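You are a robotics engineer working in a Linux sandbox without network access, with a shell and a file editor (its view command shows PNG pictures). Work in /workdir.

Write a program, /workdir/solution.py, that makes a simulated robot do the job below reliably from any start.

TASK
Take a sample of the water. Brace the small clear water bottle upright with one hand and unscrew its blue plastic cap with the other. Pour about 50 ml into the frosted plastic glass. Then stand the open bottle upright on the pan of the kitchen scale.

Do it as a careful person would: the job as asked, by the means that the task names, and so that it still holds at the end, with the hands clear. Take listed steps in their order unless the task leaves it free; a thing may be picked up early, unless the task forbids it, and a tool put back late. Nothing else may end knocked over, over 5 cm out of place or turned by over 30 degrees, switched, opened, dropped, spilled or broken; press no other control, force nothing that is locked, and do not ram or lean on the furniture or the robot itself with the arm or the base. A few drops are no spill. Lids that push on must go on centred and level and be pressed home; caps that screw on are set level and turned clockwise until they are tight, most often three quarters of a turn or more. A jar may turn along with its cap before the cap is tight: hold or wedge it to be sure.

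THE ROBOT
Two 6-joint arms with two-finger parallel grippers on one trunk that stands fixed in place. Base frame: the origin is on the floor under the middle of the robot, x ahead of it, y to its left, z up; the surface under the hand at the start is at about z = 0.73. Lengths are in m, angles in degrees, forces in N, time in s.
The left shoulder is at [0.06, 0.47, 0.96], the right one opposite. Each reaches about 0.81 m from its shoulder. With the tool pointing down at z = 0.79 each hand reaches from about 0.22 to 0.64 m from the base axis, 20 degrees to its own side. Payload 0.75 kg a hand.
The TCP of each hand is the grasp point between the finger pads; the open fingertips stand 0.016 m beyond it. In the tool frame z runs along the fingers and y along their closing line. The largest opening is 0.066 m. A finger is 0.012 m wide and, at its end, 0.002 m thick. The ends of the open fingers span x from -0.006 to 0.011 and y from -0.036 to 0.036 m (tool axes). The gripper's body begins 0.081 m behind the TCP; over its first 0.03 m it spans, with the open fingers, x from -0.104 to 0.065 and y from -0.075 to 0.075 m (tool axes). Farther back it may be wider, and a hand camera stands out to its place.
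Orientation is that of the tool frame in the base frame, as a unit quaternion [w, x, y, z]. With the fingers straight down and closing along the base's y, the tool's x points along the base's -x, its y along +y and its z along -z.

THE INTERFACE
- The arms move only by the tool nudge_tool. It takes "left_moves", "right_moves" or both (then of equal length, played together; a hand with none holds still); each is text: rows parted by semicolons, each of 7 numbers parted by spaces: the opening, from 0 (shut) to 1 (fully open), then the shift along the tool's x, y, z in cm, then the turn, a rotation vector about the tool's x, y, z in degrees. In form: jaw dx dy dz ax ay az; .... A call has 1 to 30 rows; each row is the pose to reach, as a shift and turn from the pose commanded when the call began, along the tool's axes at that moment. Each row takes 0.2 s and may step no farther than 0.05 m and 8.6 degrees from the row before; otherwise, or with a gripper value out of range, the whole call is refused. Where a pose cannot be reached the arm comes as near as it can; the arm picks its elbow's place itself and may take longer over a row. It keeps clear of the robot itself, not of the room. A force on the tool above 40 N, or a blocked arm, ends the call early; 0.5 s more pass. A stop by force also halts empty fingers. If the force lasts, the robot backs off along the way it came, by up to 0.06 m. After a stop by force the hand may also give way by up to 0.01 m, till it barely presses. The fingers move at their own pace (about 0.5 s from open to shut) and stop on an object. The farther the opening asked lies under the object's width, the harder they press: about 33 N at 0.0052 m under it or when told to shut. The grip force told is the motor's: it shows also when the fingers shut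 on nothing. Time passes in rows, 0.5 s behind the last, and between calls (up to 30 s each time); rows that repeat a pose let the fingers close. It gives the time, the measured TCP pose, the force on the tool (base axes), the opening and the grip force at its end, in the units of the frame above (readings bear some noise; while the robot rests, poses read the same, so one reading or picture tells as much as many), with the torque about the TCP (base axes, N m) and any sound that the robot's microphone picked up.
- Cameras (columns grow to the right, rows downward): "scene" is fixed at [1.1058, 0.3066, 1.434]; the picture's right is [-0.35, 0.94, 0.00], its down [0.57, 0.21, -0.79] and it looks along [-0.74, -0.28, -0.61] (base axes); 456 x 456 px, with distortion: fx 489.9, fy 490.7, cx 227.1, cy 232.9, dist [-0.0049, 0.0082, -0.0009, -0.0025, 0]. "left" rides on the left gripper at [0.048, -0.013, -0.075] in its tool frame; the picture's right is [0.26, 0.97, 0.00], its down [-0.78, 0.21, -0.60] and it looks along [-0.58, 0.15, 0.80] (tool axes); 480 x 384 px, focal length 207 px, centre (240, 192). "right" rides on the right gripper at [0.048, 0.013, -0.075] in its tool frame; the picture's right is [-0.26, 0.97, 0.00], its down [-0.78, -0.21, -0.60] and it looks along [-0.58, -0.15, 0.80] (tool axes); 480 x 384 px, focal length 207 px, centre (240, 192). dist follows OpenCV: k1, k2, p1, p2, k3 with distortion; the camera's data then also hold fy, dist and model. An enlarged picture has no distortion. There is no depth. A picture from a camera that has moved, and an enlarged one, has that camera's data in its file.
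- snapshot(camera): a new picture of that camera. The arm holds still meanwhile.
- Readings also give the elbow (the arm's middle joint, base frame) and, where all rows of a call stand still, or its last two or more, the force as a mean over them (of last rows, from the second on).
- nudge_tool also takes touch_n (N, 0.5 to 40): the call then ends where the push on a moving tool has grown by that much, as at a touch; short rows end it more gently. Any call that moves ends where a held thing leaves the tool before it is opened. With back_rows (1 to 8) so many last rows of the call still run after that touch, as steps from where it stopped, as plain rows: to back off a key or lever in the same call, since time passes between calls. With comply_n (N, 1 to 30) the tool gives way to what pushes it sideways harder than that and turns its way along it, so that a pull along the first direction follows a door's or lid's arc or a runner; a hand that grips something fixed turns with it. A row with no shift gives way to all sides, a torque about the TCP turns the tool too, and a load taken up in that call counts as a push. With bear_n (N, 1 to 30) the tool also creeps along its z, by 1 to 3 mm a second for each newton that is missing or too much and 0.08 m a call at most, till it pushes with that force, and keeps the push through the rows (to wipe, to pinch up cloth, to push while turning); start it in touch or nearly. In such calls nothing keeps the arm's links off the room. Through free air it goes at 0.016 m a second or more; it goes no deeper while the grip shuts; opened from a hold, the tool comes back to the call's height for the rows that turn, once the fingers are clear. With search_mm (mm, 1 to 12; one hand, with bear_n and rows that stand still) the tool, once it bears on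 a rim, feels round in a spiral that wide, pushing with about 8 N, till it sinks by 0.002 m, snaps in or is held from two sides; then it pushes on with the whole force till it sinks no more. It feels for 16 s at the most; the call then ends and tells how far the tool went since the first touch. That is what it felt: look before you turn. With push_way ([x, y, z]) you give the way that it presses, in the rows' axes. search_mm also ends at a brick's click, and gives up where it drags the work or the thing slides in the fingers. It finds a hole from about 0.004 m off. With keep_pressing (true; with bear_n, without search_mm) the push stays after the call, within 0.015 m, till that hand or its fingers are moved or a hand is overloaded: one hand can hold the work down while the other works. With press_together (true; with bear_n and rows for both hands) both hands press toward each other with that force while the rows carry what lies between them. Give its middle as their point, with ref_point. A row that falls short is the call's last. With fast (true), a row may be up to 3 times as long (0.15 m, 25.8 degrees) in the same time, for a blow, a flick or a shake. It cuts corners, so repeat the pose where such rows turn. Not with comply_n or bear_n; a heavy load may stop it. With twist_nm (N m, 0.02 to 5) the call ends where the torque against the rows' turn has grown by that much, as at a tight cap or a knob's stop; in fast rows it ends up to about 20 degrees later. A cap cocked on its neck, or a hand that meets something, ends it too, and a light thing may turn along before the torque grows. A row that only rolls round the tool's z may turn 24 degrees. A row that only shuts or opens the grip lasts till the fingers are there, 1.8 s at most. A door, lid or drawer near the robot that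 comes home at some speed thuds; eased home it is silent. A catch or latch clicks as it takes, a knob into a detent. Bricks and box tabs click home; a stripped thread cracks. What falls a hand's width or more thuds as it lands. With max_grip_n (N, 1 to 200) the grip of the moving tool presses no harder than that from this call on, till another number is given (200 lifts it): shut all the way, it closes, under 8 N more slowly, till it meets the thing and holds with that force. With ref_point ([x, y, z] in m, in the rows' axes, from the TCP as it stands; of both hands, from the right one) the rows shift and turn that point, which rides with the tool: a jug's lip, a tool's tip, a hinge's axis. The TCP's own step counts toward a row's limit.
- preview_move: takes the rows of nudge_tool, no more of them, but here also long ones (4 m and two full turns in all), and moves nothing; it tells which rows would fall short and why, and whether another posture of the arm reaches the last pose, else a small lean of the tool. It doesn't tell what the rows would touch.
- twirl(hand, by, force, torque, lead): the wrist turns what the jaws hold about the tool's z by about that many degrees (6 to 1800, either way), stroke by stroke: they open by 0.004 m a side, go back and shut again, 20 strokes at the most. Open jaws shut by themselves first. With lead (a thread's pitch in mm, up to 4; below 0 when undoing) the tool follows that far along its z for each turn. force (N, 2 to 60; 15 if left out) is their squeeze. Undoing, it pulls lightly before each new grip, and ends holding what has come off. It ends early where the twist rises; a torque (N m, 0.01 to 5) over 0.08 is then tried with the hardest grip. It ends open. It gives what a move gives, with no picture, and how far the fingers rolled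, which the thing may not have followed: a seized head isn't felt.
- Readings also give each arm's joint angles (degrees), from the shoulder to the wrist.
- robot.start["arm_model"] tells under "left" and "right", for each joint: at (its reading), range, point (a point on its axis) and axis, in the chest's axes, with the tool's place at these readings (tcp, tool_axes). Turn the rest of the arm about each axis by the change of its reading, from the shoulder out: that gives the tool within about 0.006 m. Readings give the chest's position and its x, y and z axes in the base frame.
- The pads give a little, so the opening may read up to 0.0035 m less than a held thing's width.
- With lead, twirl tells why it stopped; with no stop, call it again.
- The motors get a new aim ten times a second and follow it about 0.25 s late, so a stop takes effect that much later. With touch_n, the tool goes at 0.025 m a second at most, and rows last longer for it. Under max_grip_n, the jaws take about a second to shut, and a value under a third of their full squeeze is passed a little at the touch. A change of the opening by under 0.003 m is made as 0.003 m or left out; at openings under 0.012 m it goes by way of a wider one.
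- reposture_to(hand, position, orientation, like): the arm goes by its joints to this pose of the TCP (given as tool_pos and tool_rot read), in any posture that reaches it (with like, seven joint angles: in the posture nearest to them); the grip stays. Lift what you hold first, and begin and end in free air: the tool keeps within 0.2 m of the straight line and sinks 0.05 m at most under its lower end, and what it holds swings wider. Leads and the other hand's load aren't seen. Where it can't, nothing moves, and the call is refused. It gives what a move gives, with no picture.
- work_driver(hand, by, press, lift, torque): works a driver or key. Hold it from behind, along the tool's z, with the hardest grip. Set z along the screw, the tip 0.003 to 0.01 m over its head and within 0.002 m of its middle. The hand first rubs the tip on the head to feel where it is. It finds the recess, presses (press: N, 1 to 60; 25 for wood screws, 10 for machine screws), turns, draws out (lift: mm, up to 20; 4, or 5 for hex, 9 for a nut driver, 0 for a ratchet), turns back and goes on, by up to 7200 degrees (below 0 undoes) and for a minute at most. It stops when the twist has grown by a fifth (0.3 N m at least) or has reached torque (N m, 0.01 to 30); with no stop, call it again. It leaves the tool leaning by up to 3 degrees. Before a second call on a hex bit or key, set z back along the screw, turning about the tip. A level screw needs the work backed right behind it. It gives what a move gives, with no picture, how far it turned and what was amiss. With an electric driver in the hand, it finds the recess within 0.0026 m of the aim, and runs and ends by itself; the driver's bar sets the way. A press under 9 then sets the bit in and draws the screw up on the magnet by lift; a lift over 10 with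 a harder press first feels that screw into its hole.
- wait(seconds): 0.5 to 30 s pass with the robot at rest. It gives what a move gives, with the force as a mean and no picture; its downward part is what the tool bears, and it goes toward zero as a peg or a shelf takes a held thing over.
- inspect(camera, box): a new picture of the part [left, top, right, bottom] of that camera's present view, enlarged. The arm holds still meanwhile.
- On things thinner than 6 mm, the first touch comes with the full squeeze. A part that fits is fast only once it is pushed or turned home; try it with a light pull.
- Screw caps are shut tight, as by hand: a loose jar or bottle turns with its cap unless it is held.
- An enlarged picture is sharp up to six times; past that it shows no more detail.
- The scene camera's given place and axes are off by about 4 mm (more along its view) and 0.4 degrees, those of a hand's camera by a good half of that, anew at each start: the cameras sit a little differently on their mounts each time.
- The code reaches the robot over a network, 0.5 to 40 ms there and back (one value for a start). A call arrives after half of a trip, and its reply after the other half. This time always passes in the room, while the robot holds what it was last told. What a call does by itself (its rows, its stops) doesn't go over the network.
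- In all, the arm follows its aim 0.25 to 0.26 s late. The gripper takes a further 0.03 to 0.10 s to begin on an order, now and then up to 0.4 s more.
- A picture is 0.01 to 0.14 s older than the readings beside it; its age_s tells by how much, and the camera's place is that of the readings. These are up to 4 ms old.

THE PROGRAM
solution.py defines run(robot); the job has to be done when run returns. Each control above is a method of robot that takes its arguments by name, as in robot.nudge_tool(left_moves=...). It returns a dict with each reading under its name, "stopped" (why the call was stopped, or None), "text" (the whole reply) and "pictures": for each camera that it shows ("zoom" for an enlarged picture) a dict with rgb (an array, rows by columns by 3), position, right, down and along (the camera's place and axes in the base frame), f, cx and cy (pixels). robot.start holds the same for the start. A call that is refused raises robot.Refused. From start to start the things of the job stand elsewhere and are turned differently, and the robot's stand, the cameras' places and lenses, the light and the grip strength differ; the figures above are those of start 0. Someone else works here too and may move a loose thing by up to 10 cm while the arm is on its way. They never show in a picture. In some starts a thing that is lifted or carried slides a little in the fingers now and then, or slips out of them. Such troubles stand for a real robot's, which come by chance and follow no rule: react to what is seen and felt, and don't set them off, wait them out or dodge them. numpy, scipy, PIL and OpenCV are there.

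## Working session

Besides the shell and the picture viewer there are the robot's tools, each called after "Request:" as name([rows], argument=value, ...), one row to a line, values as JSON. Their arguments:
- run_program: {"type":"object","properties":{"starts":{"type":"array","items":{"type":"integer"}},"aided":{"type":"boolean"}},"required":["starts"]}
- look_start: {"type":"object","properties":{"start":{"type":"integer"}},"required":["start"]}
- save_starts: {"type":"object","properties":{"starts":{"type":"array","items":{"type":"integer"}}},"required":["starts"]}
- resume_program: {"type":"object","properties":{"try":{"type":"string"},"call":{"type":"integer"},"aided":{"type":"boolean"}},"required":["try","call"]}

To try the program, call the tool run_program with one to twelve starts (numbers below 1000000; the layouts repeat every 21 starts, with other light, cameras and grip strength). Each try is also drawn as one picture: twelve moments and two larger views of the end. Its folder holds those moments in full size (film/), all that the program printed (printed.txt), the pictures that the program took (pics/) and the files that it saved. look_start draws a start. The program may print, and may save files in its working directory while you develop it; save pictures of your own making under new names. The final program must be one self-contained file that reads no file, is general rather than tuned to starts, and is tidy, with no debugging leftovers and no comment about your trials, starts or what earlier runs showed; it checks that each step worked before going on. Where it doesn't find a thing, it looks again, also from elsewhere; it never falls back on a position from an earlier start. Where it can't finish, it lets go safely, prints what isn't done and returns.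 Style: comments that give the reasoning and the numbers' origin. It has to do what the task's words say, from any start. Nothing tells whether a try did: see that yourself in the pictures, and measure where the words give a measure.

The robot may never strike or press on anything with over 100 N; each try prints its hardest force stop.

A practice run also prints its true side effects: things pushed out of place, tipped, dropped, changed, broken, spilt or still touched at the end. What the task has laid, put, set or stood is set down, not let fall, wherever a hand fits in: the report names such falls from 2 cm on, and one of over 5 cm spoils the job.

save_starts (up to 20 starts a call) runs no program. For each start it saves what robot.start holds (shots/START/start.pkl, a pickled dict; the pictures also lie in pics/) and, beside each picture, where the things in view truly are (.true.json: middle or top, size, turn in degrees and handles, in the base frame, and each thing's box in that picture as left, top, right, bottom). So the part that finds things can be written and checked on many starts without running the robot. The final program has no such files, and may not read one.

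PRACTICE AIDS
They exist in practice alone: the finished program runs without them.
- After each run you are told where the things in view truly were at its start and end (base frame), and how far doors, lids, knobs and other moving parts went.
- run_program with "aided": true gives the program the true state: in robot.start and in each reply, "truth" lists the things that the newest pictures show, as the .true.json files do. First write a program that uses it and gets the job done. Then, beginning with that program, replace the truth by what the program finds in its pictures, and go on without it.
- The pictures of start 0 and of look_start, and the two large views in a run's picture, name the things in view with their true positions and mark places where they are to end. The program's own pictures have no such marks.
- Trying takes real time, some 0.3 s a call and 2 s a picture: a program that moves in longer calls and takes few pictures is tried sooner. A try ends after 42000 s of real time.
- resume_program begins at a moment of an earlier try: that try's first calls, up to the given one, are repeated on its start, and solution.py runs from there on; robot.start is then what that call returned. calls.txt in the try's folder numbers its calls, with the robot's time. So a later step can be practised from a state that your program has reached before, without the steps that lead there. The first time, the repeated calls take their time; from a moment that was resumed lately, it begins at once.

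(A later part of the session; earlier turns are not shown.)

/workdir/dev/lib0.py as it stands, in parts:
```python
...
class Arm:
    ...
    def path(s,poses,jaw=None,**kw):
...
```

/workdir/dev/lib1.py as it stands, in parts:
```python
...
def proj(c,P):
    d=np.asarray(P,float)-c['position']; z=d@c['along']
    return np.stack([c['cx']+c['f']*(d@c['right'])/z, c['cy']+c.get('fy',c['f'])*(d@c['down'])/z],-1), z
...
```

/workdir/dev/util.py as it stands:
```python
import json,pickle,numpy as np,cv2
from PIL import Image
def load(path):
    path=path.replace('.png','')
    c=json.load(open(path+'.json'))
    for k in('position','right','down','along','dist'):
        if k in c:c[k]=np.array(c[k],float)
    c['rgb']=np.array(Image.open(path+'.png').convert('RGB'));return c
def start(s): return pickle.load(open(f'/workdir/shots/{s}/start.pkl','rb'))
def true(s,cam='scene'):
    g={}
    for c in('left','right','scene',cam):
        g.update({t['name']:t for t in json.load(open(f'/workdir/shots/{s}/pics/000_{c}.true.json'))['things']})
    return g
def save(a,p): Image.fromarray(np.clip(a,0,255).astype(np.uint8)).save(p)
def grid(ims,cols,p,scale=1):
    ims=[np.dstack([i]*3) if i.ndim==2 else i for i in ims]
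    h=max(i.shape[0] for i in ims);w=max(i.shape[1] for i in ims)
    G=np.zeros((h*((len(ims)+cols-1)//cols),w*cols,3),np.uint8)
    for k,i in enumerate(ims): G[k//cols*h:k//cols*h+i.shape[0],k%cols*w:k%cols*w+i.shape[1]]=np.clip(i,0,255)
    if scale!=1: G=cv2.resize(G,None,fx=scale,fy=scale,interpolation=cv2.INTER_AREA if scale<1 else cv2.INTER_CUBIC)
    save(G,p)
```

View /workdir/dev/v.png

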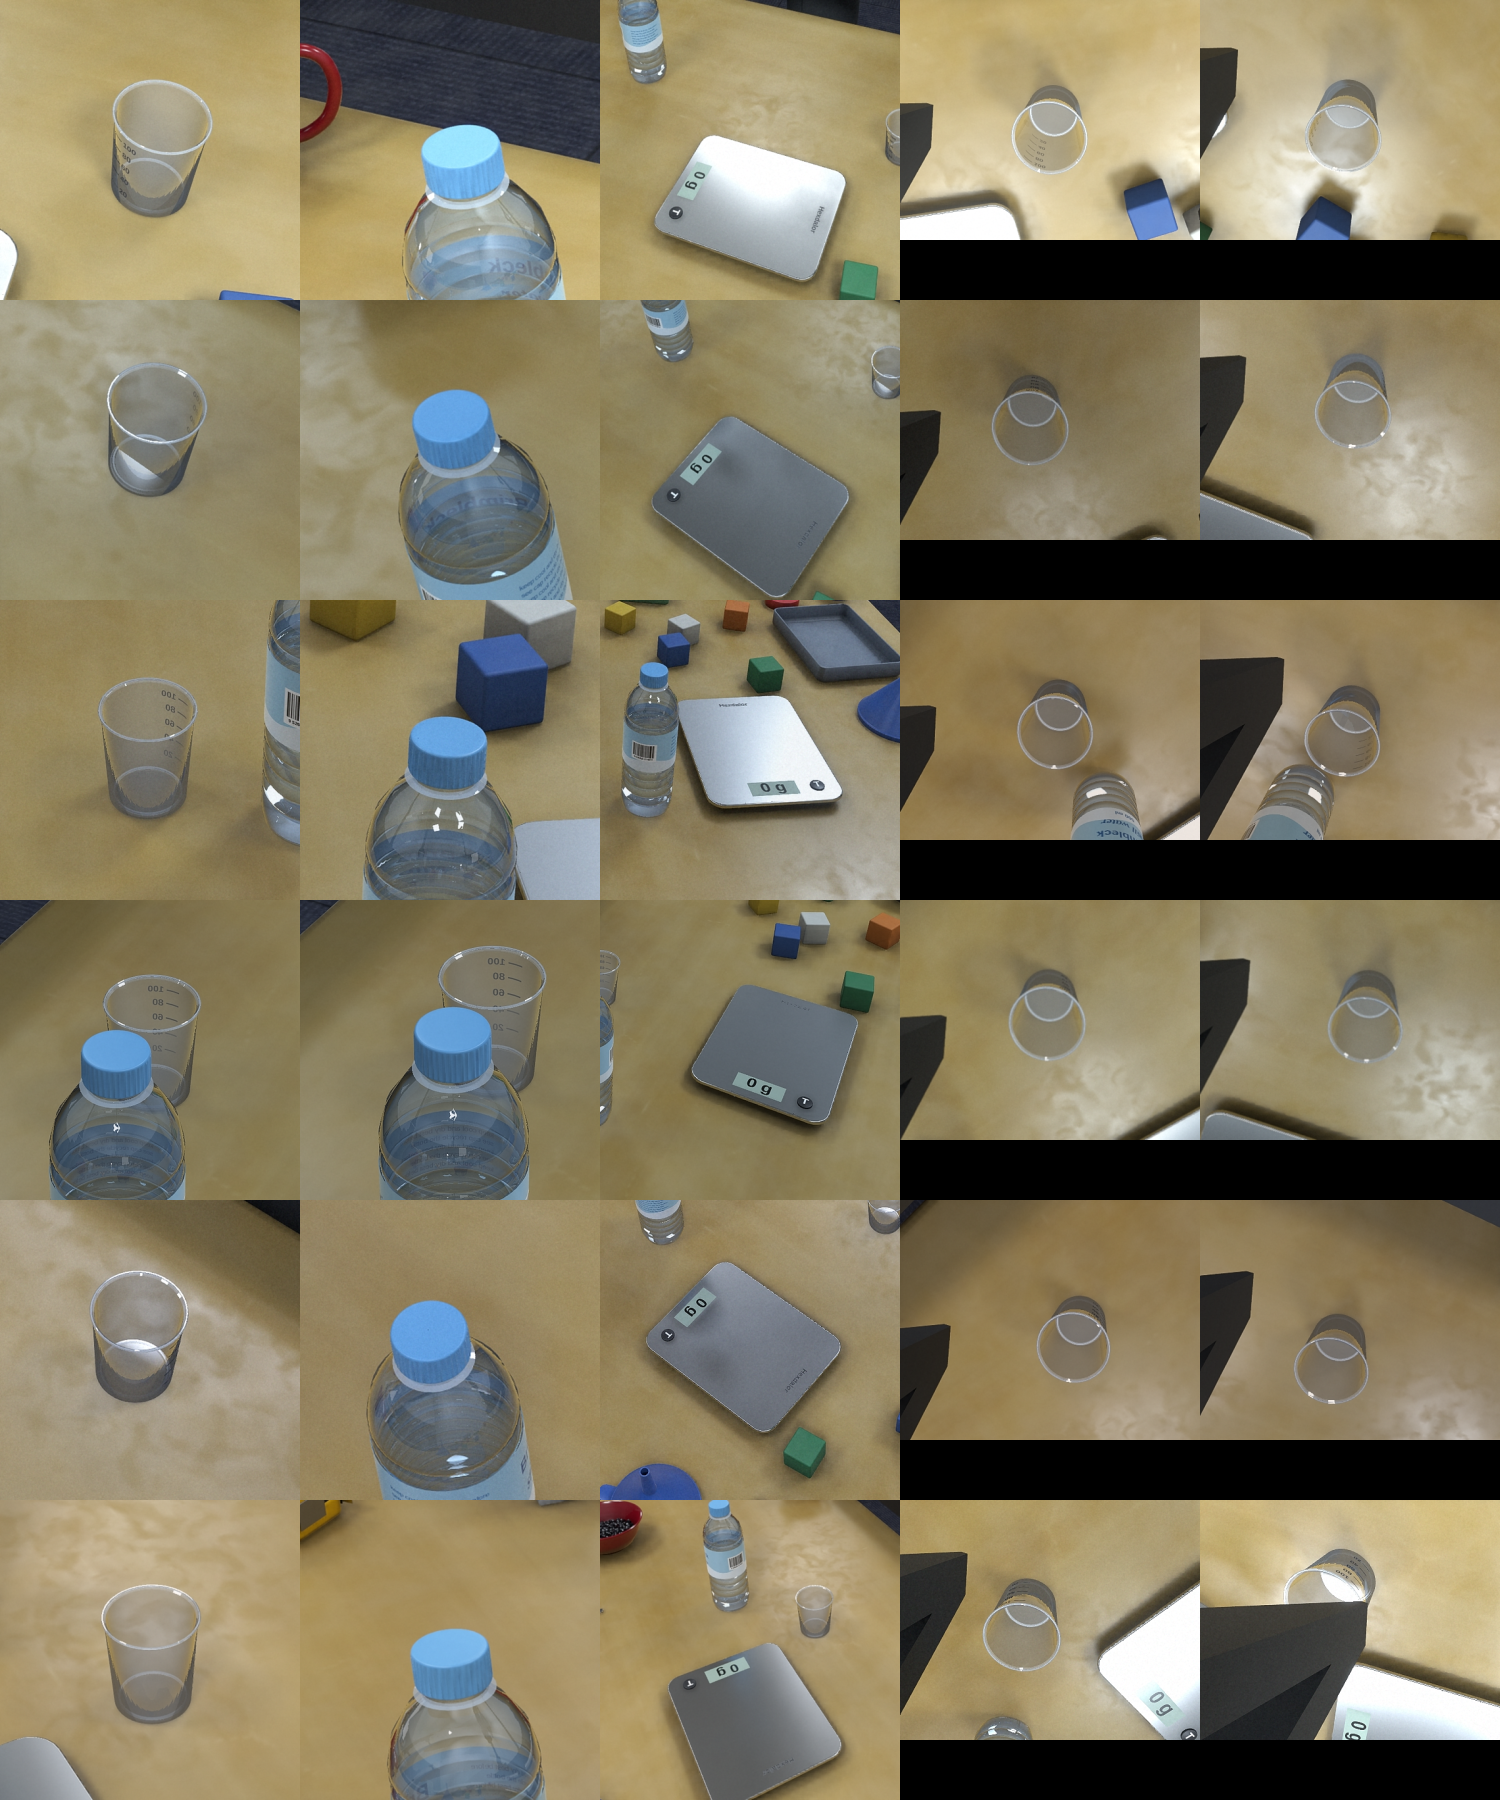

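```bash
cd /workdir; cat > dev/t7.py <<'E'
import sys; sys.path.insert(0,'/workdir/dev')
from util import *; from lib1 import *
np.set_printoptions(suppress=True,precision=4,linewidth=200)
crops=[]
for side in('left','right'):
    T=[]
    for s in range(40):
        st=start(s); c=st['pictures'][side]; R=q2R(st[side+'_tool_rot']); p=np.array(st[side+'_tool_pos'])
        v=c['rgb'].max(2); m=np.uint8(v<85); m=cv2.morphologyEx(m,cv2.MORPH_OPEN,np.ones((2,2)))
        row=[]
        for sg in(-1,1):
            uv,_=proj(c,p+R@[.006,sg*.033,.016]); u0,v0=uv.astype(int)
            sub=m[v0-25:v0+25,u0-25:u0+25]; pts=np.argwhere(sub)[:,::-1]+[u0-25,v0-25]+.5
            d=proj(c,p+R@[.007,sg*.0325,.017])[0]-uv
            t=pts[np.argmax(pts@d)]
            ray=R.T@(c['along']+c['right']*(t[0]-c['cx'])/c['f']+c['down']*(t[1]-c['cy'])/c['f']); o=R.T@(c['position']-p)
            row+=list((o+ray*(.016-o[2])/ray[2])[:2]*1000)
            if s<6:
                im=c['rgb'].copy(); im[int(t[1]),int(t[0])]=[255,0,0]; im[v0,u0]=[0,255,0]; crops.append(im[v0-25:v0+25,u0-25:u0+25])
        T.append(row)
    T=np.array(T); print(side,'median',np.median(T,0),'sd',T.std(0)); print(np.round(T[[0,21,1,22,2,23,3,24,4,25]],1))
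grid(crops,12,'dev/v.png',3)
E
python dev/t7.py
```

```text
left median [  7.5409 -33.2699   6.6784  34.123 ] sd [2.0064 1.4531 2.0102 1.4021]
[[ 10.1 -34.3   9.9  33.7]
 [  7.1 -31.9   6.7  33.9]
 [ 10.5 -31.8  10.1  36. ]
 [  3.9 -33.3   4.   32.5]
 [  5.7 -34.5   5.1  34.3]
 [  7.5 -34.1   6.7  32.6]
 [  7.6 -34.1   7.6  35.7]
 [  5.  -33.3   4.5  34.6]
 [  7.  -32.5   6.6  34.5]
 [  7.5 -31.9   6.4  33.8]]
right median [  6.7702 -33.7628   7.2839  33.7114] sd [1.5913 2.1748 2.2151 3.2381]
[[  6.1 -32.1   6.3  31.1]
 [  9.4 -30.2   9.7  40.2]
 [  4.5 -35.2   4.6  33.7]
 [  5.4 -35.7   6.5  33.5]
 [  6.2 -31.    6.6  33.9]
 [  5.3 -33.4   5.6  36. ]
 [  6.7 -30.    2.   24. ]
 [  5.9 -35.5   6.5  33.1]
 [  9.3 -32.1   9.5  32.8]
 [  6.2 -36.2   6.6  36.3]]
```

View /workdir/dev/v.png

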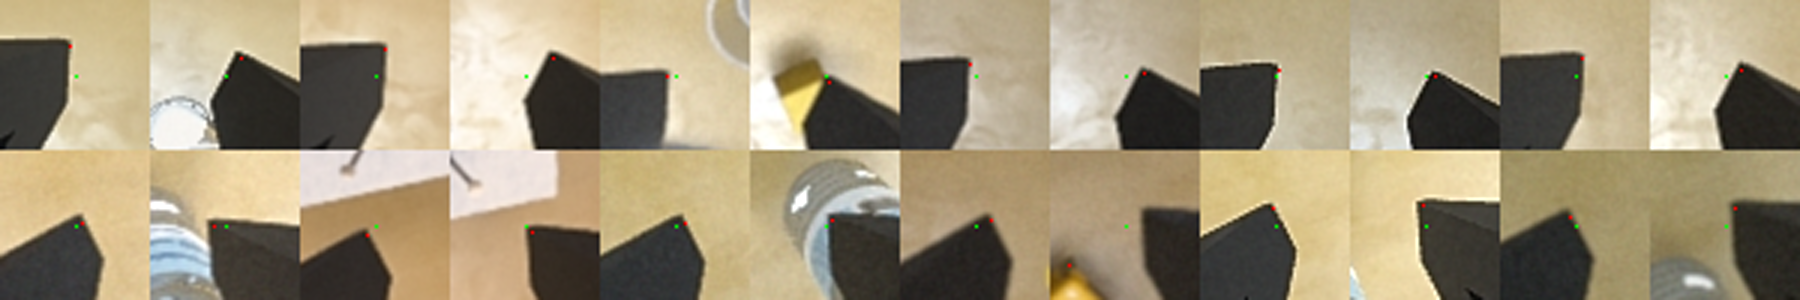

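```bash
mkdir -p /workdir/src; cd /workdir/src; cat > a_head.py <<'E'
"""Take a water sample: open the bottle, pour 50 ml into the glass, stand the bottle on the scale.

The left hand braces, pours and sets down, because only it reaches both the glass and the scale.
The right hand unscrews the cap and then lends its camera to watch the water rise. Lengths are in
m, volumes in ml, and angles in degrees except for joint angles and rotation vectors (radians).
"""
import time

import cv2
import numpy as np
from scipy.optimize import least_squares
from scipy.spatial.transform import Rotation

SAMPLE_ML = 50.0
TABLE = 0.73
UP = np.array([0.0, 0.0, 1.0])

# Sizes of the things, measured on the things themselves; heights count from each one's foot.
BOTTLE_RADIUS, BOTTLE_HEIGHT, MOUTH_RADIUS = 0.031, 0.192, 0.012
CAP_RADIUS, CAP_HEIGHT, CAP_MIDDLE = 0.015, 0.0155, 0.188
GLASS_RIM_RADIUS, GLASS_FOOT_RADIUS, GLASS_HEIGHT = 0.0285, 0.0235, 0.0655
SCALE_WIDTH, SCALE_LENGTH, SCALE_HEIGHT = 0.17, 0.22, 0.018
PAN_SHIFT = 0.018  # the pan's middle lies this far from the scale's, away from the display

# The level at which each thing is sighted: the cap's middle, the glass's rim, the scale's top.
LEVEL = {"cap": TABLE + CAP_MIDDLE, "glass": TABLE + GLASS_HEIGHT, "scale": TABLE + SCALE_HEIGHT}

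# Middle and half size of the stretch of table that the hands can reach.
REACH_MIDDLE, REACH_HALF = np.array([0.5, 0.0]), np.array([0.33, 0.55])


class Unfinished(Exception):
    """A step failed for good."""


# ---------------------------------------------------------------------------------- geometry

def unit(vector):
    return vector / np.linalg.norm(vector, axis=-1, keepdims=True)


def rotation(vector):
    return cv2.Rodrigues(np.asarray(vector, float))[0]


def rotation_vector(matrix):
    return Rotation.from_matrix(matrix).as_rotvec()


def heading(azimuth):
    """The level unit vector that points this many degrees left of straight ahead."""
    return np.array([np.cos(np.radians(azimuth)), np.sin(np.radians(azimuth)), 0.0])


def azimuth_of(vector):
    return np.degrees(np.arctan2(vector[1], vector[0]))


def tool_axes(azimuth, pitch):
    """A tool that points along a heading, pitched down, with its closing line level."""
    y = heading(azimuth + 90)
    z = heading(azimuth) * np.cos(np.radians(pitch)) - UP * np.sin(np.radians(pitch))
    return np.column_stack([np.cross(y, z), y, z])


def ring(radius, height=0.0, count=48):
    angles = np.linspace(0, 2 * np.pi, count, endpoint=False)
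    return np.column_stack([radius * np.cos(angles), radius * np.sin(angles), np.full(count, height)])


def level_grid(middle, half, height, cell):
    """Points on a level plane, indexed [along x, along y]."""
    half = np.broadcast_to(half, 2)
    x, y = (np.arange(middle[i] - half[i], middle[i] + half[i], cell) for i in (0, 1))
    return np.stack(np.broadcast_arrays(x[:, None], y[None, :], height), axis=-1)


def gap_on_table(a, b):
    return np.linalg.norm((a - b)[..., :2], axis=-1)


E
cat > b_see.py <<'E'
# ---------------------------------------------------------------------------------- seeing

class View:
    """A picture as a pinhole camera sees it, with that camera's place and axes."""

    def __init__(self, picture, camera=None, joints=None):
        self.camera, self.joints = camera, joints
        self.rgb, self.f = np.asarray(picture["rgb"]), picture["f"]
        self.centre = np.array([picture["cx"], picture["cy"]])
        if picture.get("dist") is not None:
            cx, cy = self.centre
            lens = np.array([[self.f, 0, cx], [0, picture["fy"], cy], [0, 0, 1]])
            ideal = np.array([[self.f, 0, cx], [0, self.f, cy], [0, 0, 1]])
            self.rgb = cv2.undistort(self.rgb, lens, np.array(picture["dist"]), None, ideal)
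        self.size = np.array(self.rgb.shape[1::-1])
        # As the robot reports them; Calibration.correct puts the true ones beside them.
        self.read_position = self.position = np.array(picture["position"], float)
        self.read_axes = self.axes = np.column_stack([picture[k] for k in ("right", "down", "along")])

    def depth(self, points):
        return (points - self.position) @ self.axes[:, 2]

    def project(self, points):
        local = (points - self.position) @ self.axes
        return self.centre + self.f * local[..., :2] / np.maximum(local[..., 2:], 1e-4)

    def ray(self, pixel):
        """The line of sight through a pixel, scaled to a depth of 1."""
        return self.axes @ np.append((pixel - self.centre) / self.f, 1.0)

    def shows(self, points):
        pixels = self.project(points)
        return np.all((pixels > 1) & (pixels < self.size - 1), axis=-1)

    def logs(self, blur=0.7):
        """Log colour, in which shade and exposure only add a constant."""
        return np.log(cv2.GaussianBlur(self.rgb.astype(np.float32), (0, 0), blur) + 6)


def sample(image, pixels):
    """The image at a 2-D array of pixel positions; a pixel's middle lies at a half."""
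    return cv2.remap(image, np.float32(pixels - 0.5), None, cv2.INTER_LINEAR,
                     borderMode=cv2.BORDER_REPLICATE)


def peaks(score, count, apart):
    """Indices of the highest separate maxima of a map."""
    highest = cv2.dilate(score, np.ones((apart, apart), np.uint8))
    found = np.argwhere((score >= highest) & (score > 0))
    return found[np.argsort(-score[tuple(found.T)])[:count]]


def fit_outline(view, image, shape, point, response, floor):
    """Shift a known convex shape in space till its outline lies on the picture's edges.

    response turns colour profiles across the outline into edge strengths. The shape's apparent
    size gives its distance. Returns its place and the share of the outline that was found.
    """
    normals = ring(1.0)[:, :2]
    for reach in (0.35, 0.2, 0.12):  # in half widths of the shape, as the fit closes in
        pixels = view.project(point + shape)
        radius = np.ptp(pixels, axis=0).max() / 2
        if not 3 < radius < view.size.max():
            return point, 0.0
        step = max(0.35, radius / 80)
        outermost = np.argmax(pixels @ normals.T, axis=0)
        count = int(max(reach * radius, 2.0) / step)
        width = int(round(max(0.07 * radius, 1.4) / step))  # of a blurred edge, in steps
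        offsets = np.arange(-count - width, count + width + 1) * step
        profiles = sample(image, pixels[outermost, None] + normals[:, None] * offsets[:, None])
        strength = response(profiles[:, :-2 * width], profiles[:, width:-width], profiles[:, 2 * width:])
        strength = cv2.GaussianBlur(strength, (0, 1), width / 2)
        found = (strength.max(axis=1) > floor) & view.shows(point + shape[outermost])
        if found.sum() < 12:
            return point, 0.0
        edges = np.sum(pixels[outermost] * normals, axis=1) + offsets[width + strength.argmax(axis=1)]
        slack = max(0.5, 0.02 * radius)

        def misses(place):
            return (np.sum(view.project(place + shape[outermost]) * normals, axis=1) - edges)[found]

        point = least_squares(misses, point, x_scale=1e-3, loss="cauchy", f_scale=slack, max_nfev=15).x
    return point, np.sum(np.abs(misses(point)) < 1.5 * slack) / len(normals)


def find_cap(view, middle, half):
    """Places and scores of cap-sized patches of the cap's sky blue."""
    red, green, blue = np.moveaxis(view.logs(), 2, 0)
    # In log colour the cap has 0.55 to 1.1 more blue than red, and green lies about two thirds of
    # the way up to blue. The label is paler; other blue things have far less green.
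    depth = blue - red
    likeness = np.clip(depth - 2.5 * np.abs(green - red - 0.64 * depth), 0, 0.7)
    shape = np.vstack([ring(CAP_RADIUS, -CAP_HEIGHT / 2), ring(CAP_RADIUS, CAP_HEIGHT / 2)])
    for floor in (0.33, 0.45):
        mask = cv2.morphologyEx(np.uint8((likeness > floor) & (blue > np.log(80))),
                                cv2.MORPH_OPEN, np.ones((3, 3), np.uint8))
        _, _, stats, centres = cv2.connectedComponentsWithStats(mask)
        for index in 1 + np.argsort(-stats[1:, cv2.CC_STAT_AREA])[:12]:
            area = stats[index, cv2.CC_STAT_AREA]
            # The cap shows about 7 cm2 from any side, which tells a patch's distance roughly.
            guess = view.position + view.ray(centres[index] + 0.5) * view.f * np.sqrt(7e-4 / area)
            distance = np.linalg.norm(guess - view.position)
            if area > 30 and abs(guess[2] - LEVEL["cap"]) < 0.03 + 0.35 * distance:
                yield fit_outline(view, likeness, shape, guess, lambda inner, _, outer: inner - outer, 0.1)


def find_glass(view, middle, half):
    """Places and scores of thin bright rings of the rim's size.

    The rim is the one part of the frosted glass that shows in any light, and best in blue, where
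    the yellow wood behind it is darkest.
    """
    cell = 0.0015
    grid = level_grid(middle, half + 0.04, LEVEL["glass"], cell)
    pixels_per_m = view.f / max(view.depth(grid[len(grid) // 2, grid.shape[1] // 2]), 0.15)
    blue = view.logs(max(0.6, 0.0004 * pixels_per_m))[..., 2]
    width = 2 * int(max(1.0, 0.003 * pixels_per_m)) + 1
    ridges = cv2.morphologyEx(blue, cv2.MORPH_TOPHAT, np.ones((width, width), np.uint8))
    plan = sample(np.minimum(ridges, 0.12), view.project(grid)) * view.shows(grid)
    y, x = np.mgrid[-28:29, -28:29] * cell
    score = np.zeros(plan.shape, np.float32)
    for radius in GLASS_RIM_RADIUS * np.array([0.92, 1.0, 1.08]):  # a hand's height may be off
        off = np.hypot(x, y) - radius
        on, beside = np.exp(-(off / 0.0016) ** 2), np.exp(-((np.abs(off) - 0.006) / 0.002) ** 2)
        score = np.maximum(score, cv2.filter2D(plan, -1, on / on.sum() - beside / beside.sum()))
    for index in peaks(score, 6, 15):
        yield fit_outline(view, blue, ring(GLASS_RIM_RADIUS, count=192), grid[tuple(index)],
                          lambda inner, on, outer: np.minimum(on - np.maximum(inner, outer), 0.3), 0.035)


def table_colours(view, grid):
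    """For points of a level plane: how wood-like each looks (1 wood, 0 grey), and how green."""
    red, green, blue = np.moveaxis(sample(view.logs(), view.project(grid)), 2, 0)
    warmth, seen = red - blue, view.shows(grid) & (green > np.log(50))  # the robot is darker
    wood = seen & (warmth > 0.35)
    return warmth / (np.median(warmth[wood]) if wood.any() else 0.7), green - red, seen


def find_scale(view, middle, half):
    """The pan's middle and a score: a grey oblong amid wood, with a greenish display at one end."""
    cell = 0.004
    grid = level_grid(middle, half + 0.12, LEVEL["scale"], cell)
    woodiness, greenness, seen = table_colours(view, grid)
    grey = np.float32(np.clip(3.5 * (0.45 - woodiness), -1, 1) * seen)
    # The display has about 0.1 more log green than red, where the steel round it has none.
    greenness = np.float32(np.clip(greenness, -0.05, 0.2) * (seen & (np.abs(woodiness) < 0.3)))
    x, y = np.mgrid[-40:41, -40:41] * cell
    best = (None, 0.0)
    for yaw in range(0, 360, 6):
        way = heading(yaw)  # from the display toward the pan
        along, across = x * way[0] + y * way[1], x * way[1] - y * way[0]
        outside = np.maximum(np.abs(along) - SCALE_LENGTH / 2, np.abs(across) - SCALE_WIDTH / 2)
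        inner, outer = (outside < 0) & (outside > -0.025), (outside > 0.004) & (outside < 0.025)
        # The display measures 64 x 26 mm and lies 85 mm from the scale's middle.
        off_display = np.maximum(np.abs(along + 0.085) - 0.013, np.abs(across) - 0.032)
        display, frame = off_display < 0, (off_display > 0.003) & (off_display < 0.02) & (outside < 0)
        outline = cv2.filter2D(grey, -1, (inner / inner.sum() - outer / outer.sum()) / 2)
        glow = cv2.filter2D(greenness, -1, display / display.sum() - frame / frame.sum())
        score = outline * np.clip(0.3 + glow / 0.06, 0, 1)
        index = np.unravel_index(np.argmax(score), score.shape)
        if score[index] > best[1]:
            best = (grid[index] + PAN_SHIFT * way, score[index])
    if best[0] is not None:
        yield best


# Each thing's finder, and the least score at which it is believed.
FINDERS = {"cap": (find_cap, 0.55), "glass": (find_glass, 0.55), "scale": (find_scale, 0.4)}


def find(view, thing, middle, half):
    """Where a view shows the thing within a box on the table, or None."""
    finder, floor = FINDERS[thing]
    best = None
    for point, score in finder(view, middle, half):
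        # A look-alike of another size comes out at the wrong height. Allowed are 25 mm for a hand
        # that is not yet calibrated and 6% of the distance for the apparent size.
        sight = point - view.position
        rise = point[2] - LEVEL[thing]
        if abs(rise) > 0.025 + 0.06 * abs(sight[2]):
            continue
        on_level = point - sight * rise / sight[2] if abs(sight[2]) > 0.15 else point
        if score >= floor and np.all(np.abs(on_level[:2] - middle[:2]) <= half):
            best, floor = point, score
    return best


E
cd /workdir; cat > dev/build.sh <<'E'
#!/bin/bash
cd /workdir; cat src/[a-y]_*.py > dev/main.py
E
chmod +x dev/build.sh; dev/build.sh; cat > dev/t8.py <<'E'
import sys,time; sys.path.insert(0,'/workdir/dev')
from util import *; import main as M
np.set_printoptions(suppress=True,precision=1,linewidth=200)
def tr(g): return {'cap':np.array(g['still water bottle']['centre'])+[0,0,.092],'glass':np.array(g['frosted plastic glass']['centre'])+[0,0,.0325],'scale':np.array(g['kitchen scale pan']['top'])}
def test(v,T,th,mid,half):
    t=time.time(); c=list(M.FINDERS[th][0](v,mid,half)); t=time.time()-t
    def err(p):
        s=p-v.position; return (p-s*(p[2]-T[2])/s[2]-T)[:2]*1000
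    good=[(s,p) for p,s in c if np.linalg.norm(err(p))<(45 if v.camera!='scene' else 25)]; bad=[s for p,s in c if np.linalg.norm(err(p))>=(45 if v.camera!='scene' else 25) and abs(p[2]-T[2])<.025+.06*abs(p[2]-v.position[2])]
    if not good: return f'{th} MISS bad {max(bad+[0]):.2f}'
    s,p=max(good,key=lambda a:a[0]); return f'{th} {s:.2f}/{max(bad+[0]):.2f} e={err(p)} r={100*(np.linalg.norm(p-v.position)/np.linalg.norm(T-v.position)-1):.1f}% {t:.2f}s'
if __name__=='__main__':
  for s in range(40):
    T=tr(true(s)); v=M.View(start(s)['pictures']['scene'],'scene')
    print(s,' | '.join(test(v,T[th],th,M.REACH_MIDDLE,M.REACH_HALF) for th in T))
  for s in (0,5,7,9,15,19):
    g,out=pickle.load(open(f'runs/012_start{s}/data.pkl','rb')); T=tr(g)
    print(s,' | '.join(cam[0]+':'+test(M.View(c,cam),T[n],n,T[n],.08) for n,cam,c,t in out if n!='all'))
E
python dev/t8.py
```

```text
0 cap 0.71/0.00 e=[4.1 8.4] r=7.7% 0.04s | glass 0.00/0.25 e=[2.5 3.5] r=-0.2% 0.09s | scale 0.88/0.00 e=[-2.  6.] r=-0.0% 0.30s
1 cap 1.00/0.00 e=[-0.  -1.1] r=12.4% 0.03s | glass 0.00/0.31 e=[1.  0.5] r=-0.0% 0.08s | scale 0.49/0.00 e=[ 2. -6.] r=-0.3% 0.30s
2 cap 1.00/0.00 e=[4.6 3.1] r=7.3% 0.02s | glass 0.40/0.00 e=[2.9 0.4] r=2.2% 0.09s | scale 0.74/0.00 e=[4. 2.] r=-0.2% 0.31s
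3 cap 1.00/0.29 e=[-6.8  0.5] r=8.0% 0.02s | glass 0.00/0.46 e=[-7.5  3. ] r=0.2% 0.10s | scale 0.85/0.00 e=[-8. -2.] r=-0.1% 0.30s
4 cap 1.00/0.00 e=[1.7 3.5] r=11.2% 0.01s | glass 0.00/0.00 e=[0.5 1.5] r=-0.1% 0.07s | scale 0.75/0.00 e=[0. 4.] r=-0.2% 0.30s
5 cap 1.00/0.40 e=[-9.6 -7.5] r=6.6% 0.03s | glass 0.00/0.19 e=[-12.  -6.] r=0.9% 0.07s | scale MISS bad 0.32
6 cap 1.00/0.00 e=[-5.1  1.3] r=8.9% 0.02s | glass 0.38/0.00 e=[-7.2  1.3] r=2.5% 0.07s | scale 0.89/0.00 e=[-8.  2.] r=0.2% 0.30s
7 cap 0.83/0.00 e=[-1.3 -0.4] r=5.2% 0.03s | glass 0.00/0.00 e=[-2.  -0.5] r=-0.1% 0.06s | scale MISS bad 0.31
8 cap 0.85/0.31 e=[-5.6 -1.2] r=-1.3% 0.02s | glass 0.46/0.27 e=[-2.  1.] r=1.6% 0.09s | scale 0.84/0.00 e=[0. 2.] r=-0.1% 0.29s
9 cap 1.00/0.65 e=[-0.7  3.6] r=2.6% 0.02s | glass 0.44/0.00 e=[-1.   3.8] r=2.9% 0.06s | scale 0.40/0.00 e=[ 0. -8.] r=-0.6% 0.29s
10 cap 0.96/0.00 e=[6.  5.2] r=-1.0% 0.01s | glass 0.00/0.00 e=[8.  5.5] r=-0.2% 0.06s | scale 0.93/0.00 e=[8. 6.] r=0.0% 0.29s
11 cap 0.77/0.42 e=[-9.7 -5. ] r=-6.0% 0.02s | glass 0.00/0.00 e=[-5.  1.] r=0.2% 0.07s | scale 0.85/0.00 e=[-4.  0.] r=0.1% 0.30s
12 cap 1.00/0.00 e=[  5.5 -18.5] r=10.7% 0.02s | glass 0.00/0.00 e=[  5.  -20.5] r=-0.7% 0.09s | scale 0.91/0.00 e=[  4. -20.] r=-0.7% 0.30s
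13 cap 1.00/0.00 e=[-5. -1.] r=8.9% 0.01s | glass 0.00/0.00 e=[-4. -2.] r=0.2% 0.07s | scale 0.80/0.00 e=[-4.  0.] r=0.0% 0.30s
14 cap 1.00/0.00 e=[0.9 3.4] r=5.4% 0.01s | glass 0.00/0.00 e=[2.5 6. ] r=0.1% 0.06s | scale 0.95/0.00 e=[4. 4.] r=0.1% 0.30s
15 cap 1.00/0.00 e=[ 1.5 -9.8] r=10.4% 0.02s | glass 0.38/0.00 e=[ -1.7 -12.3] r=8.1% 0.10s | scale MISS bad 0.38
16 cap 1.00/0.00 e=[4.  4.2] r=11.1% 0.01s | glass 0.00/0.35 e=[3.5 3. ] r=-0.2% 0.08s | scale 0.80/0.00 e=[4. 2.] r=-0.1% 0.29s
17 cap 1.00/0.00 e=[  0.2 -14. ] r=12.4% 0.01s | glass 0.00/0.31 e=[  2.  -12.5] r=0.2% 0.07s | scale 0.93/0.00 e=[  0. -12.] r=0.3% 0.30s
18 cap 0.88/0.00 e=[  0.3 -12.6] r=-8.3% 0.01s | glass 0.00/0.00 e=[ 3.5 -7. ] r=0.1% 0.08s | scale MISS bad 0.39
19 cap 1.00/0.00 e=[2.4 9.6] r=10.5% 0.01s | glass 0.00/0.40 e=[2.  6.5] r=-0.6% 0.10s | scale 0.80/0.00 e=[0. 8.] r=-0.6% 0.29s
20 cap 1.00/0.27 e=[ 7.5 -7.1] r=9.4% 0.06s | glass 0.00/0.33 e=[ 7. -7.] r=0.5% 0.08s | scale MISS bad 0.29
21 cap 1.00/0.00 e=[-4.2 -5.1] r=17.2% 0.01s | glass 0.40/0.31 e=[-2.5 -4.7] r=1.7% 0.09s | scale 0.85/0.00 e=[-2. -6.] r=0.2% 0.30s
22 cap 1.00/0.65 e=[9.1 2.4] r=20.7% 0.02s | glass 0.00/0.31 e=[11.5  5. ] r=-0.1% 0.08s | scale 0.95/0.00 e=[10.  2.] r=-0.1% 0.30s
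23 cap 0.94/0.00 e=[-2.1 -5.8] r=-1.5% 0.02s | glass 0.00/0.00 e=[ 1. -5.] r=0.0% 0.08s | scale 0.88/0.00 e=[ 0. -6.] r=0.2% 0.29s
24 cap 1.00/0.00 e=[ 2.3 10.8] r=8.3% 0.01s | glass 0.00/0.31 e=[ 0.  10.5] r=-0.6% 0.08s | scale 0.89/0.00 e=[ 0. 14.] r=-0.9% 0.29s
25 cap 1.00/0.00 e=[-5.2 -6.9] r=10.7% 0.01s | glass 0.00/0.00 e=[-5.5 -6. ] r=0.4% 0.07s | scale 0.93/0.00 e=[-4. -4.] r=0.3% 0.29s
26 cap 0.00/0.00 e=[-4.2 -8.8] r=122.6% 0.01s | glass 0.00/0.35 e=[3.  7.5] r=0.5% 0.09s | scale 0.38/0.00 e=[-0.1 -2.1] r=-0.1% 0.29s
27 cap 1.00/0.00 e=[-3.9 -2.7] r=8.6% 0.01s | glass 0.00/0.00 e=[-5. -2.] r=0.2% 0.06s | scale 0.92/0.00 e=[-4. -2.] r=0.0% 0.29s
28 cap 1.00/0.00 e=[-7.8  3.1] r=9.6% 0.04s | glass 0.00/0.33 e=[-8.   2.5] r=-0.0% 0.08s | scale MISS bad 0.30
29 cap 1.00/0.00 e=[-0.8 -8. ] r=8.3% 0.02s | glass 0.00/0.21 e=[ 0.5 -6.5] r=0.2% 0.08s | scale 0.85/0.00 e=[ 0. -6.] r=0.2% 0.29s
30 cap 1.00/0.00 e=[-3.6  0.3] r=13.0% 0.01s | glass 0.00/0.46 e=[-2.  -0.5] r=0.1% 0.07s | scale 0.89/0.00 e=[0. 0.] r=-0.0% 0.29s
31 cap 1.00/0.00 e=[5.4 1.4] r=2.1% 0.01s | glass 0.44/0.00 e=[ 6.3 -0.1] r=2.8% 0.06s | scale 0.89/0.00 e=[4. 2.] r=0.1% 0.29s
32 cap 1.00/0.44 e=[3.7 0.2] r=6.0% 0.02s | glass 0.00/0.00 e=[4.  2.5] r=0.1% 0.06s | scale 0.94/0.00 e=[4. 0.] r=-0.0% 0.29s
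33 cap 0.92/0.00 e=[ 9.6 -2. ] r=11.9% 0.02s | glass 0.00/0.00 e=[ 8.  -2.5] r=-0.5% 0.06s | scale 0.93/0.00 e=[ 8. -4.] r=-0.4% 0.28s
34 cap 0.48/0.00 e=[13.6 -4.4] r=167.1% 0.01s | glass 0.00/0.00 e=[  0.5 -12.5] r=0.3% 0.07s | scale 0.94/0.00 e=[ 0. -8.] r=0.2% 0.29s
35 cap 1.00/0.00 e=[-3.2  4.9] r=8.0% 0.02s | glass 0.60/0.00 e=[-3.6  4.7] r=-0.8% 0.08s | scale 0.65/0.00 e=[-4.  0.] r=0.1% 0.29s
36 cap 1.00/0.00 e=[-0.4  0.6] r=10.9% 0.01s | glass 0.00/0.29 e=[-1. -0.] r=0.1% 0.09s | scale 0.89/0.00 e=[0. 0.] r=-0.0% 0.30s
37 cap 1.00/0.00 e=[ 0.5 -0.3] r=6.1% 0.01s | glass 0.35/0.00 e=[-0.5 -1.6] r=3.0% 0.06s | scale 0.94/0.00 e=[ 0. -2.] r=-0.1% 0.29s
38 cap 0.94/0.00 e=[10.8 -8.6] r=-8.4% 0.02s | glass 0.00/0.27 e=[12.5 -6.5] r=-0.3% 0.09s | scale 0.91/0.00 e=[12. -4.] r=-0.3% 0.29s
39 cap 1.00/0.00 e=[4.7 3.5] r=10.2% 0.02s | glass 0.00/0.00 e=[5. 5.] r=0.4% 0.06s | scale 0.83/0.00 e=[4. 8.] r=0.6% 0.29s
0 s:glass 1.00/0.10 e=[1.8 3.7] r=1.4% 0.02s | s:cap 0.81/0.00 e=[3.2 7.2] r=-0.6% 0.02s | s:scale 0.91/0.00 e=[0. 6.] r=-0.2% 0.12s | l:glass 0.96/0.00 e=[2.2 0.6] r=0.1% 0.02s | l:glass 0.00/0.00 e=[ 3.  -1.5] r=0.2% 0.01s
5 s:glass 0.88/0.00 e=[-10.9  -5.1] r=0.5% 0.01s | s:cap 0.94/0.00 e=[-9.9 -8. ] r=1.2% 0.02s | s:scale MISS bad 0.27 | l:glass 0.98/0.00 e=[-10.2  -9.8] r=0.5% 0.01s | l:glass 0.62/0.00 e=[-20.2  -7.9] r=2.1% 0.02s
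7 s:glass 1.00/0.00 e=[-1.9 -0.9] r=0.9% 0.02s | s:cap 1.00/0.00 e=[-1.6 -0.6] r=0.8% 0.03s | s:scale MISS bad 0.32 | l:glass 0.96/0.29 e=[2.7 4.2] r=0.7% 0.03s | l:glass 0.98/0.19 e=[ 4.6 -1. ] r=0.3% 0.03s
9 s:glass 0.96/0.00 e=[-1.4  3.8] r=1.3% 0.02s | s:cap 0.96/0.00 e=[-1.1  3.5] r=1.2% 0.01s | s:scale 0.31/0.00 e=[0. 2.] r=0.2% 0.12s | l:glass 0.98/0.00 e=[-7.9  3.6] r=1.2% 0.02s | l:glass 0.71/0.00 e=[-13.    8.9] r=2.4% 0.01s
15 s:glass 0.79/0.00 e=[  0.9 -11.8] r=0.7% 0.01s | s:cap 1.00/0.00 e=[  0.7 -10.5] r=1.5% 0.01s | s:scale MISS bad 0.39 | l:glass 0.92/0.00 e=[20.4  6.9] r=2.0% 0.02s | l:glass 0.96/0.00 e=[32.2 -5.7] r=0.4% 0.02s
19 s:glass 0.96/0.00 e=[1.9 6.2] r=0.3% 0.01s | s:cap 1.00/0.00 e=[2.1 8.6] r=1.7% 0.01s | s:scale 0.85/0.00 e=[0. 6.] r=-0.5% 0.12s | l:glass 0.96/0.00 e=[-12.6 -13.2] r=0.2% 0.01s | l:glass 0.27/0.00 e=[-19.4 -14.5] r=5.3% 0.01s
```

```bash
cd /workdir; cat > dev/t9.py <<'E'
import sys,time; sys.path.insert(0,'/workdir/dev')
from t8 import *
ims=[]
for s in (0,5,7,9,15,19):
    g,out=pickle.load(open(f'runs/012_start{s}/data.pkl','rb')); T=tr(g)
    v=M.View(out[2][2]); G=M.level_grid(T['scale']-[0,.018,0],.13,.748,.001); px=v.project(G)
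    L=M.sample(v.logs(),px); r,gg,b=np.moveaxis(L,2,0)
    ims.append((M.sample(v.rgb,px),128+800*(gg-(r+b)/2),128+150*(r-b)))
grid([i[k] for k in range(3) for i in ims],6,'dev/v.png')
E
python dev/t9.py
```

```text
(no output)
```

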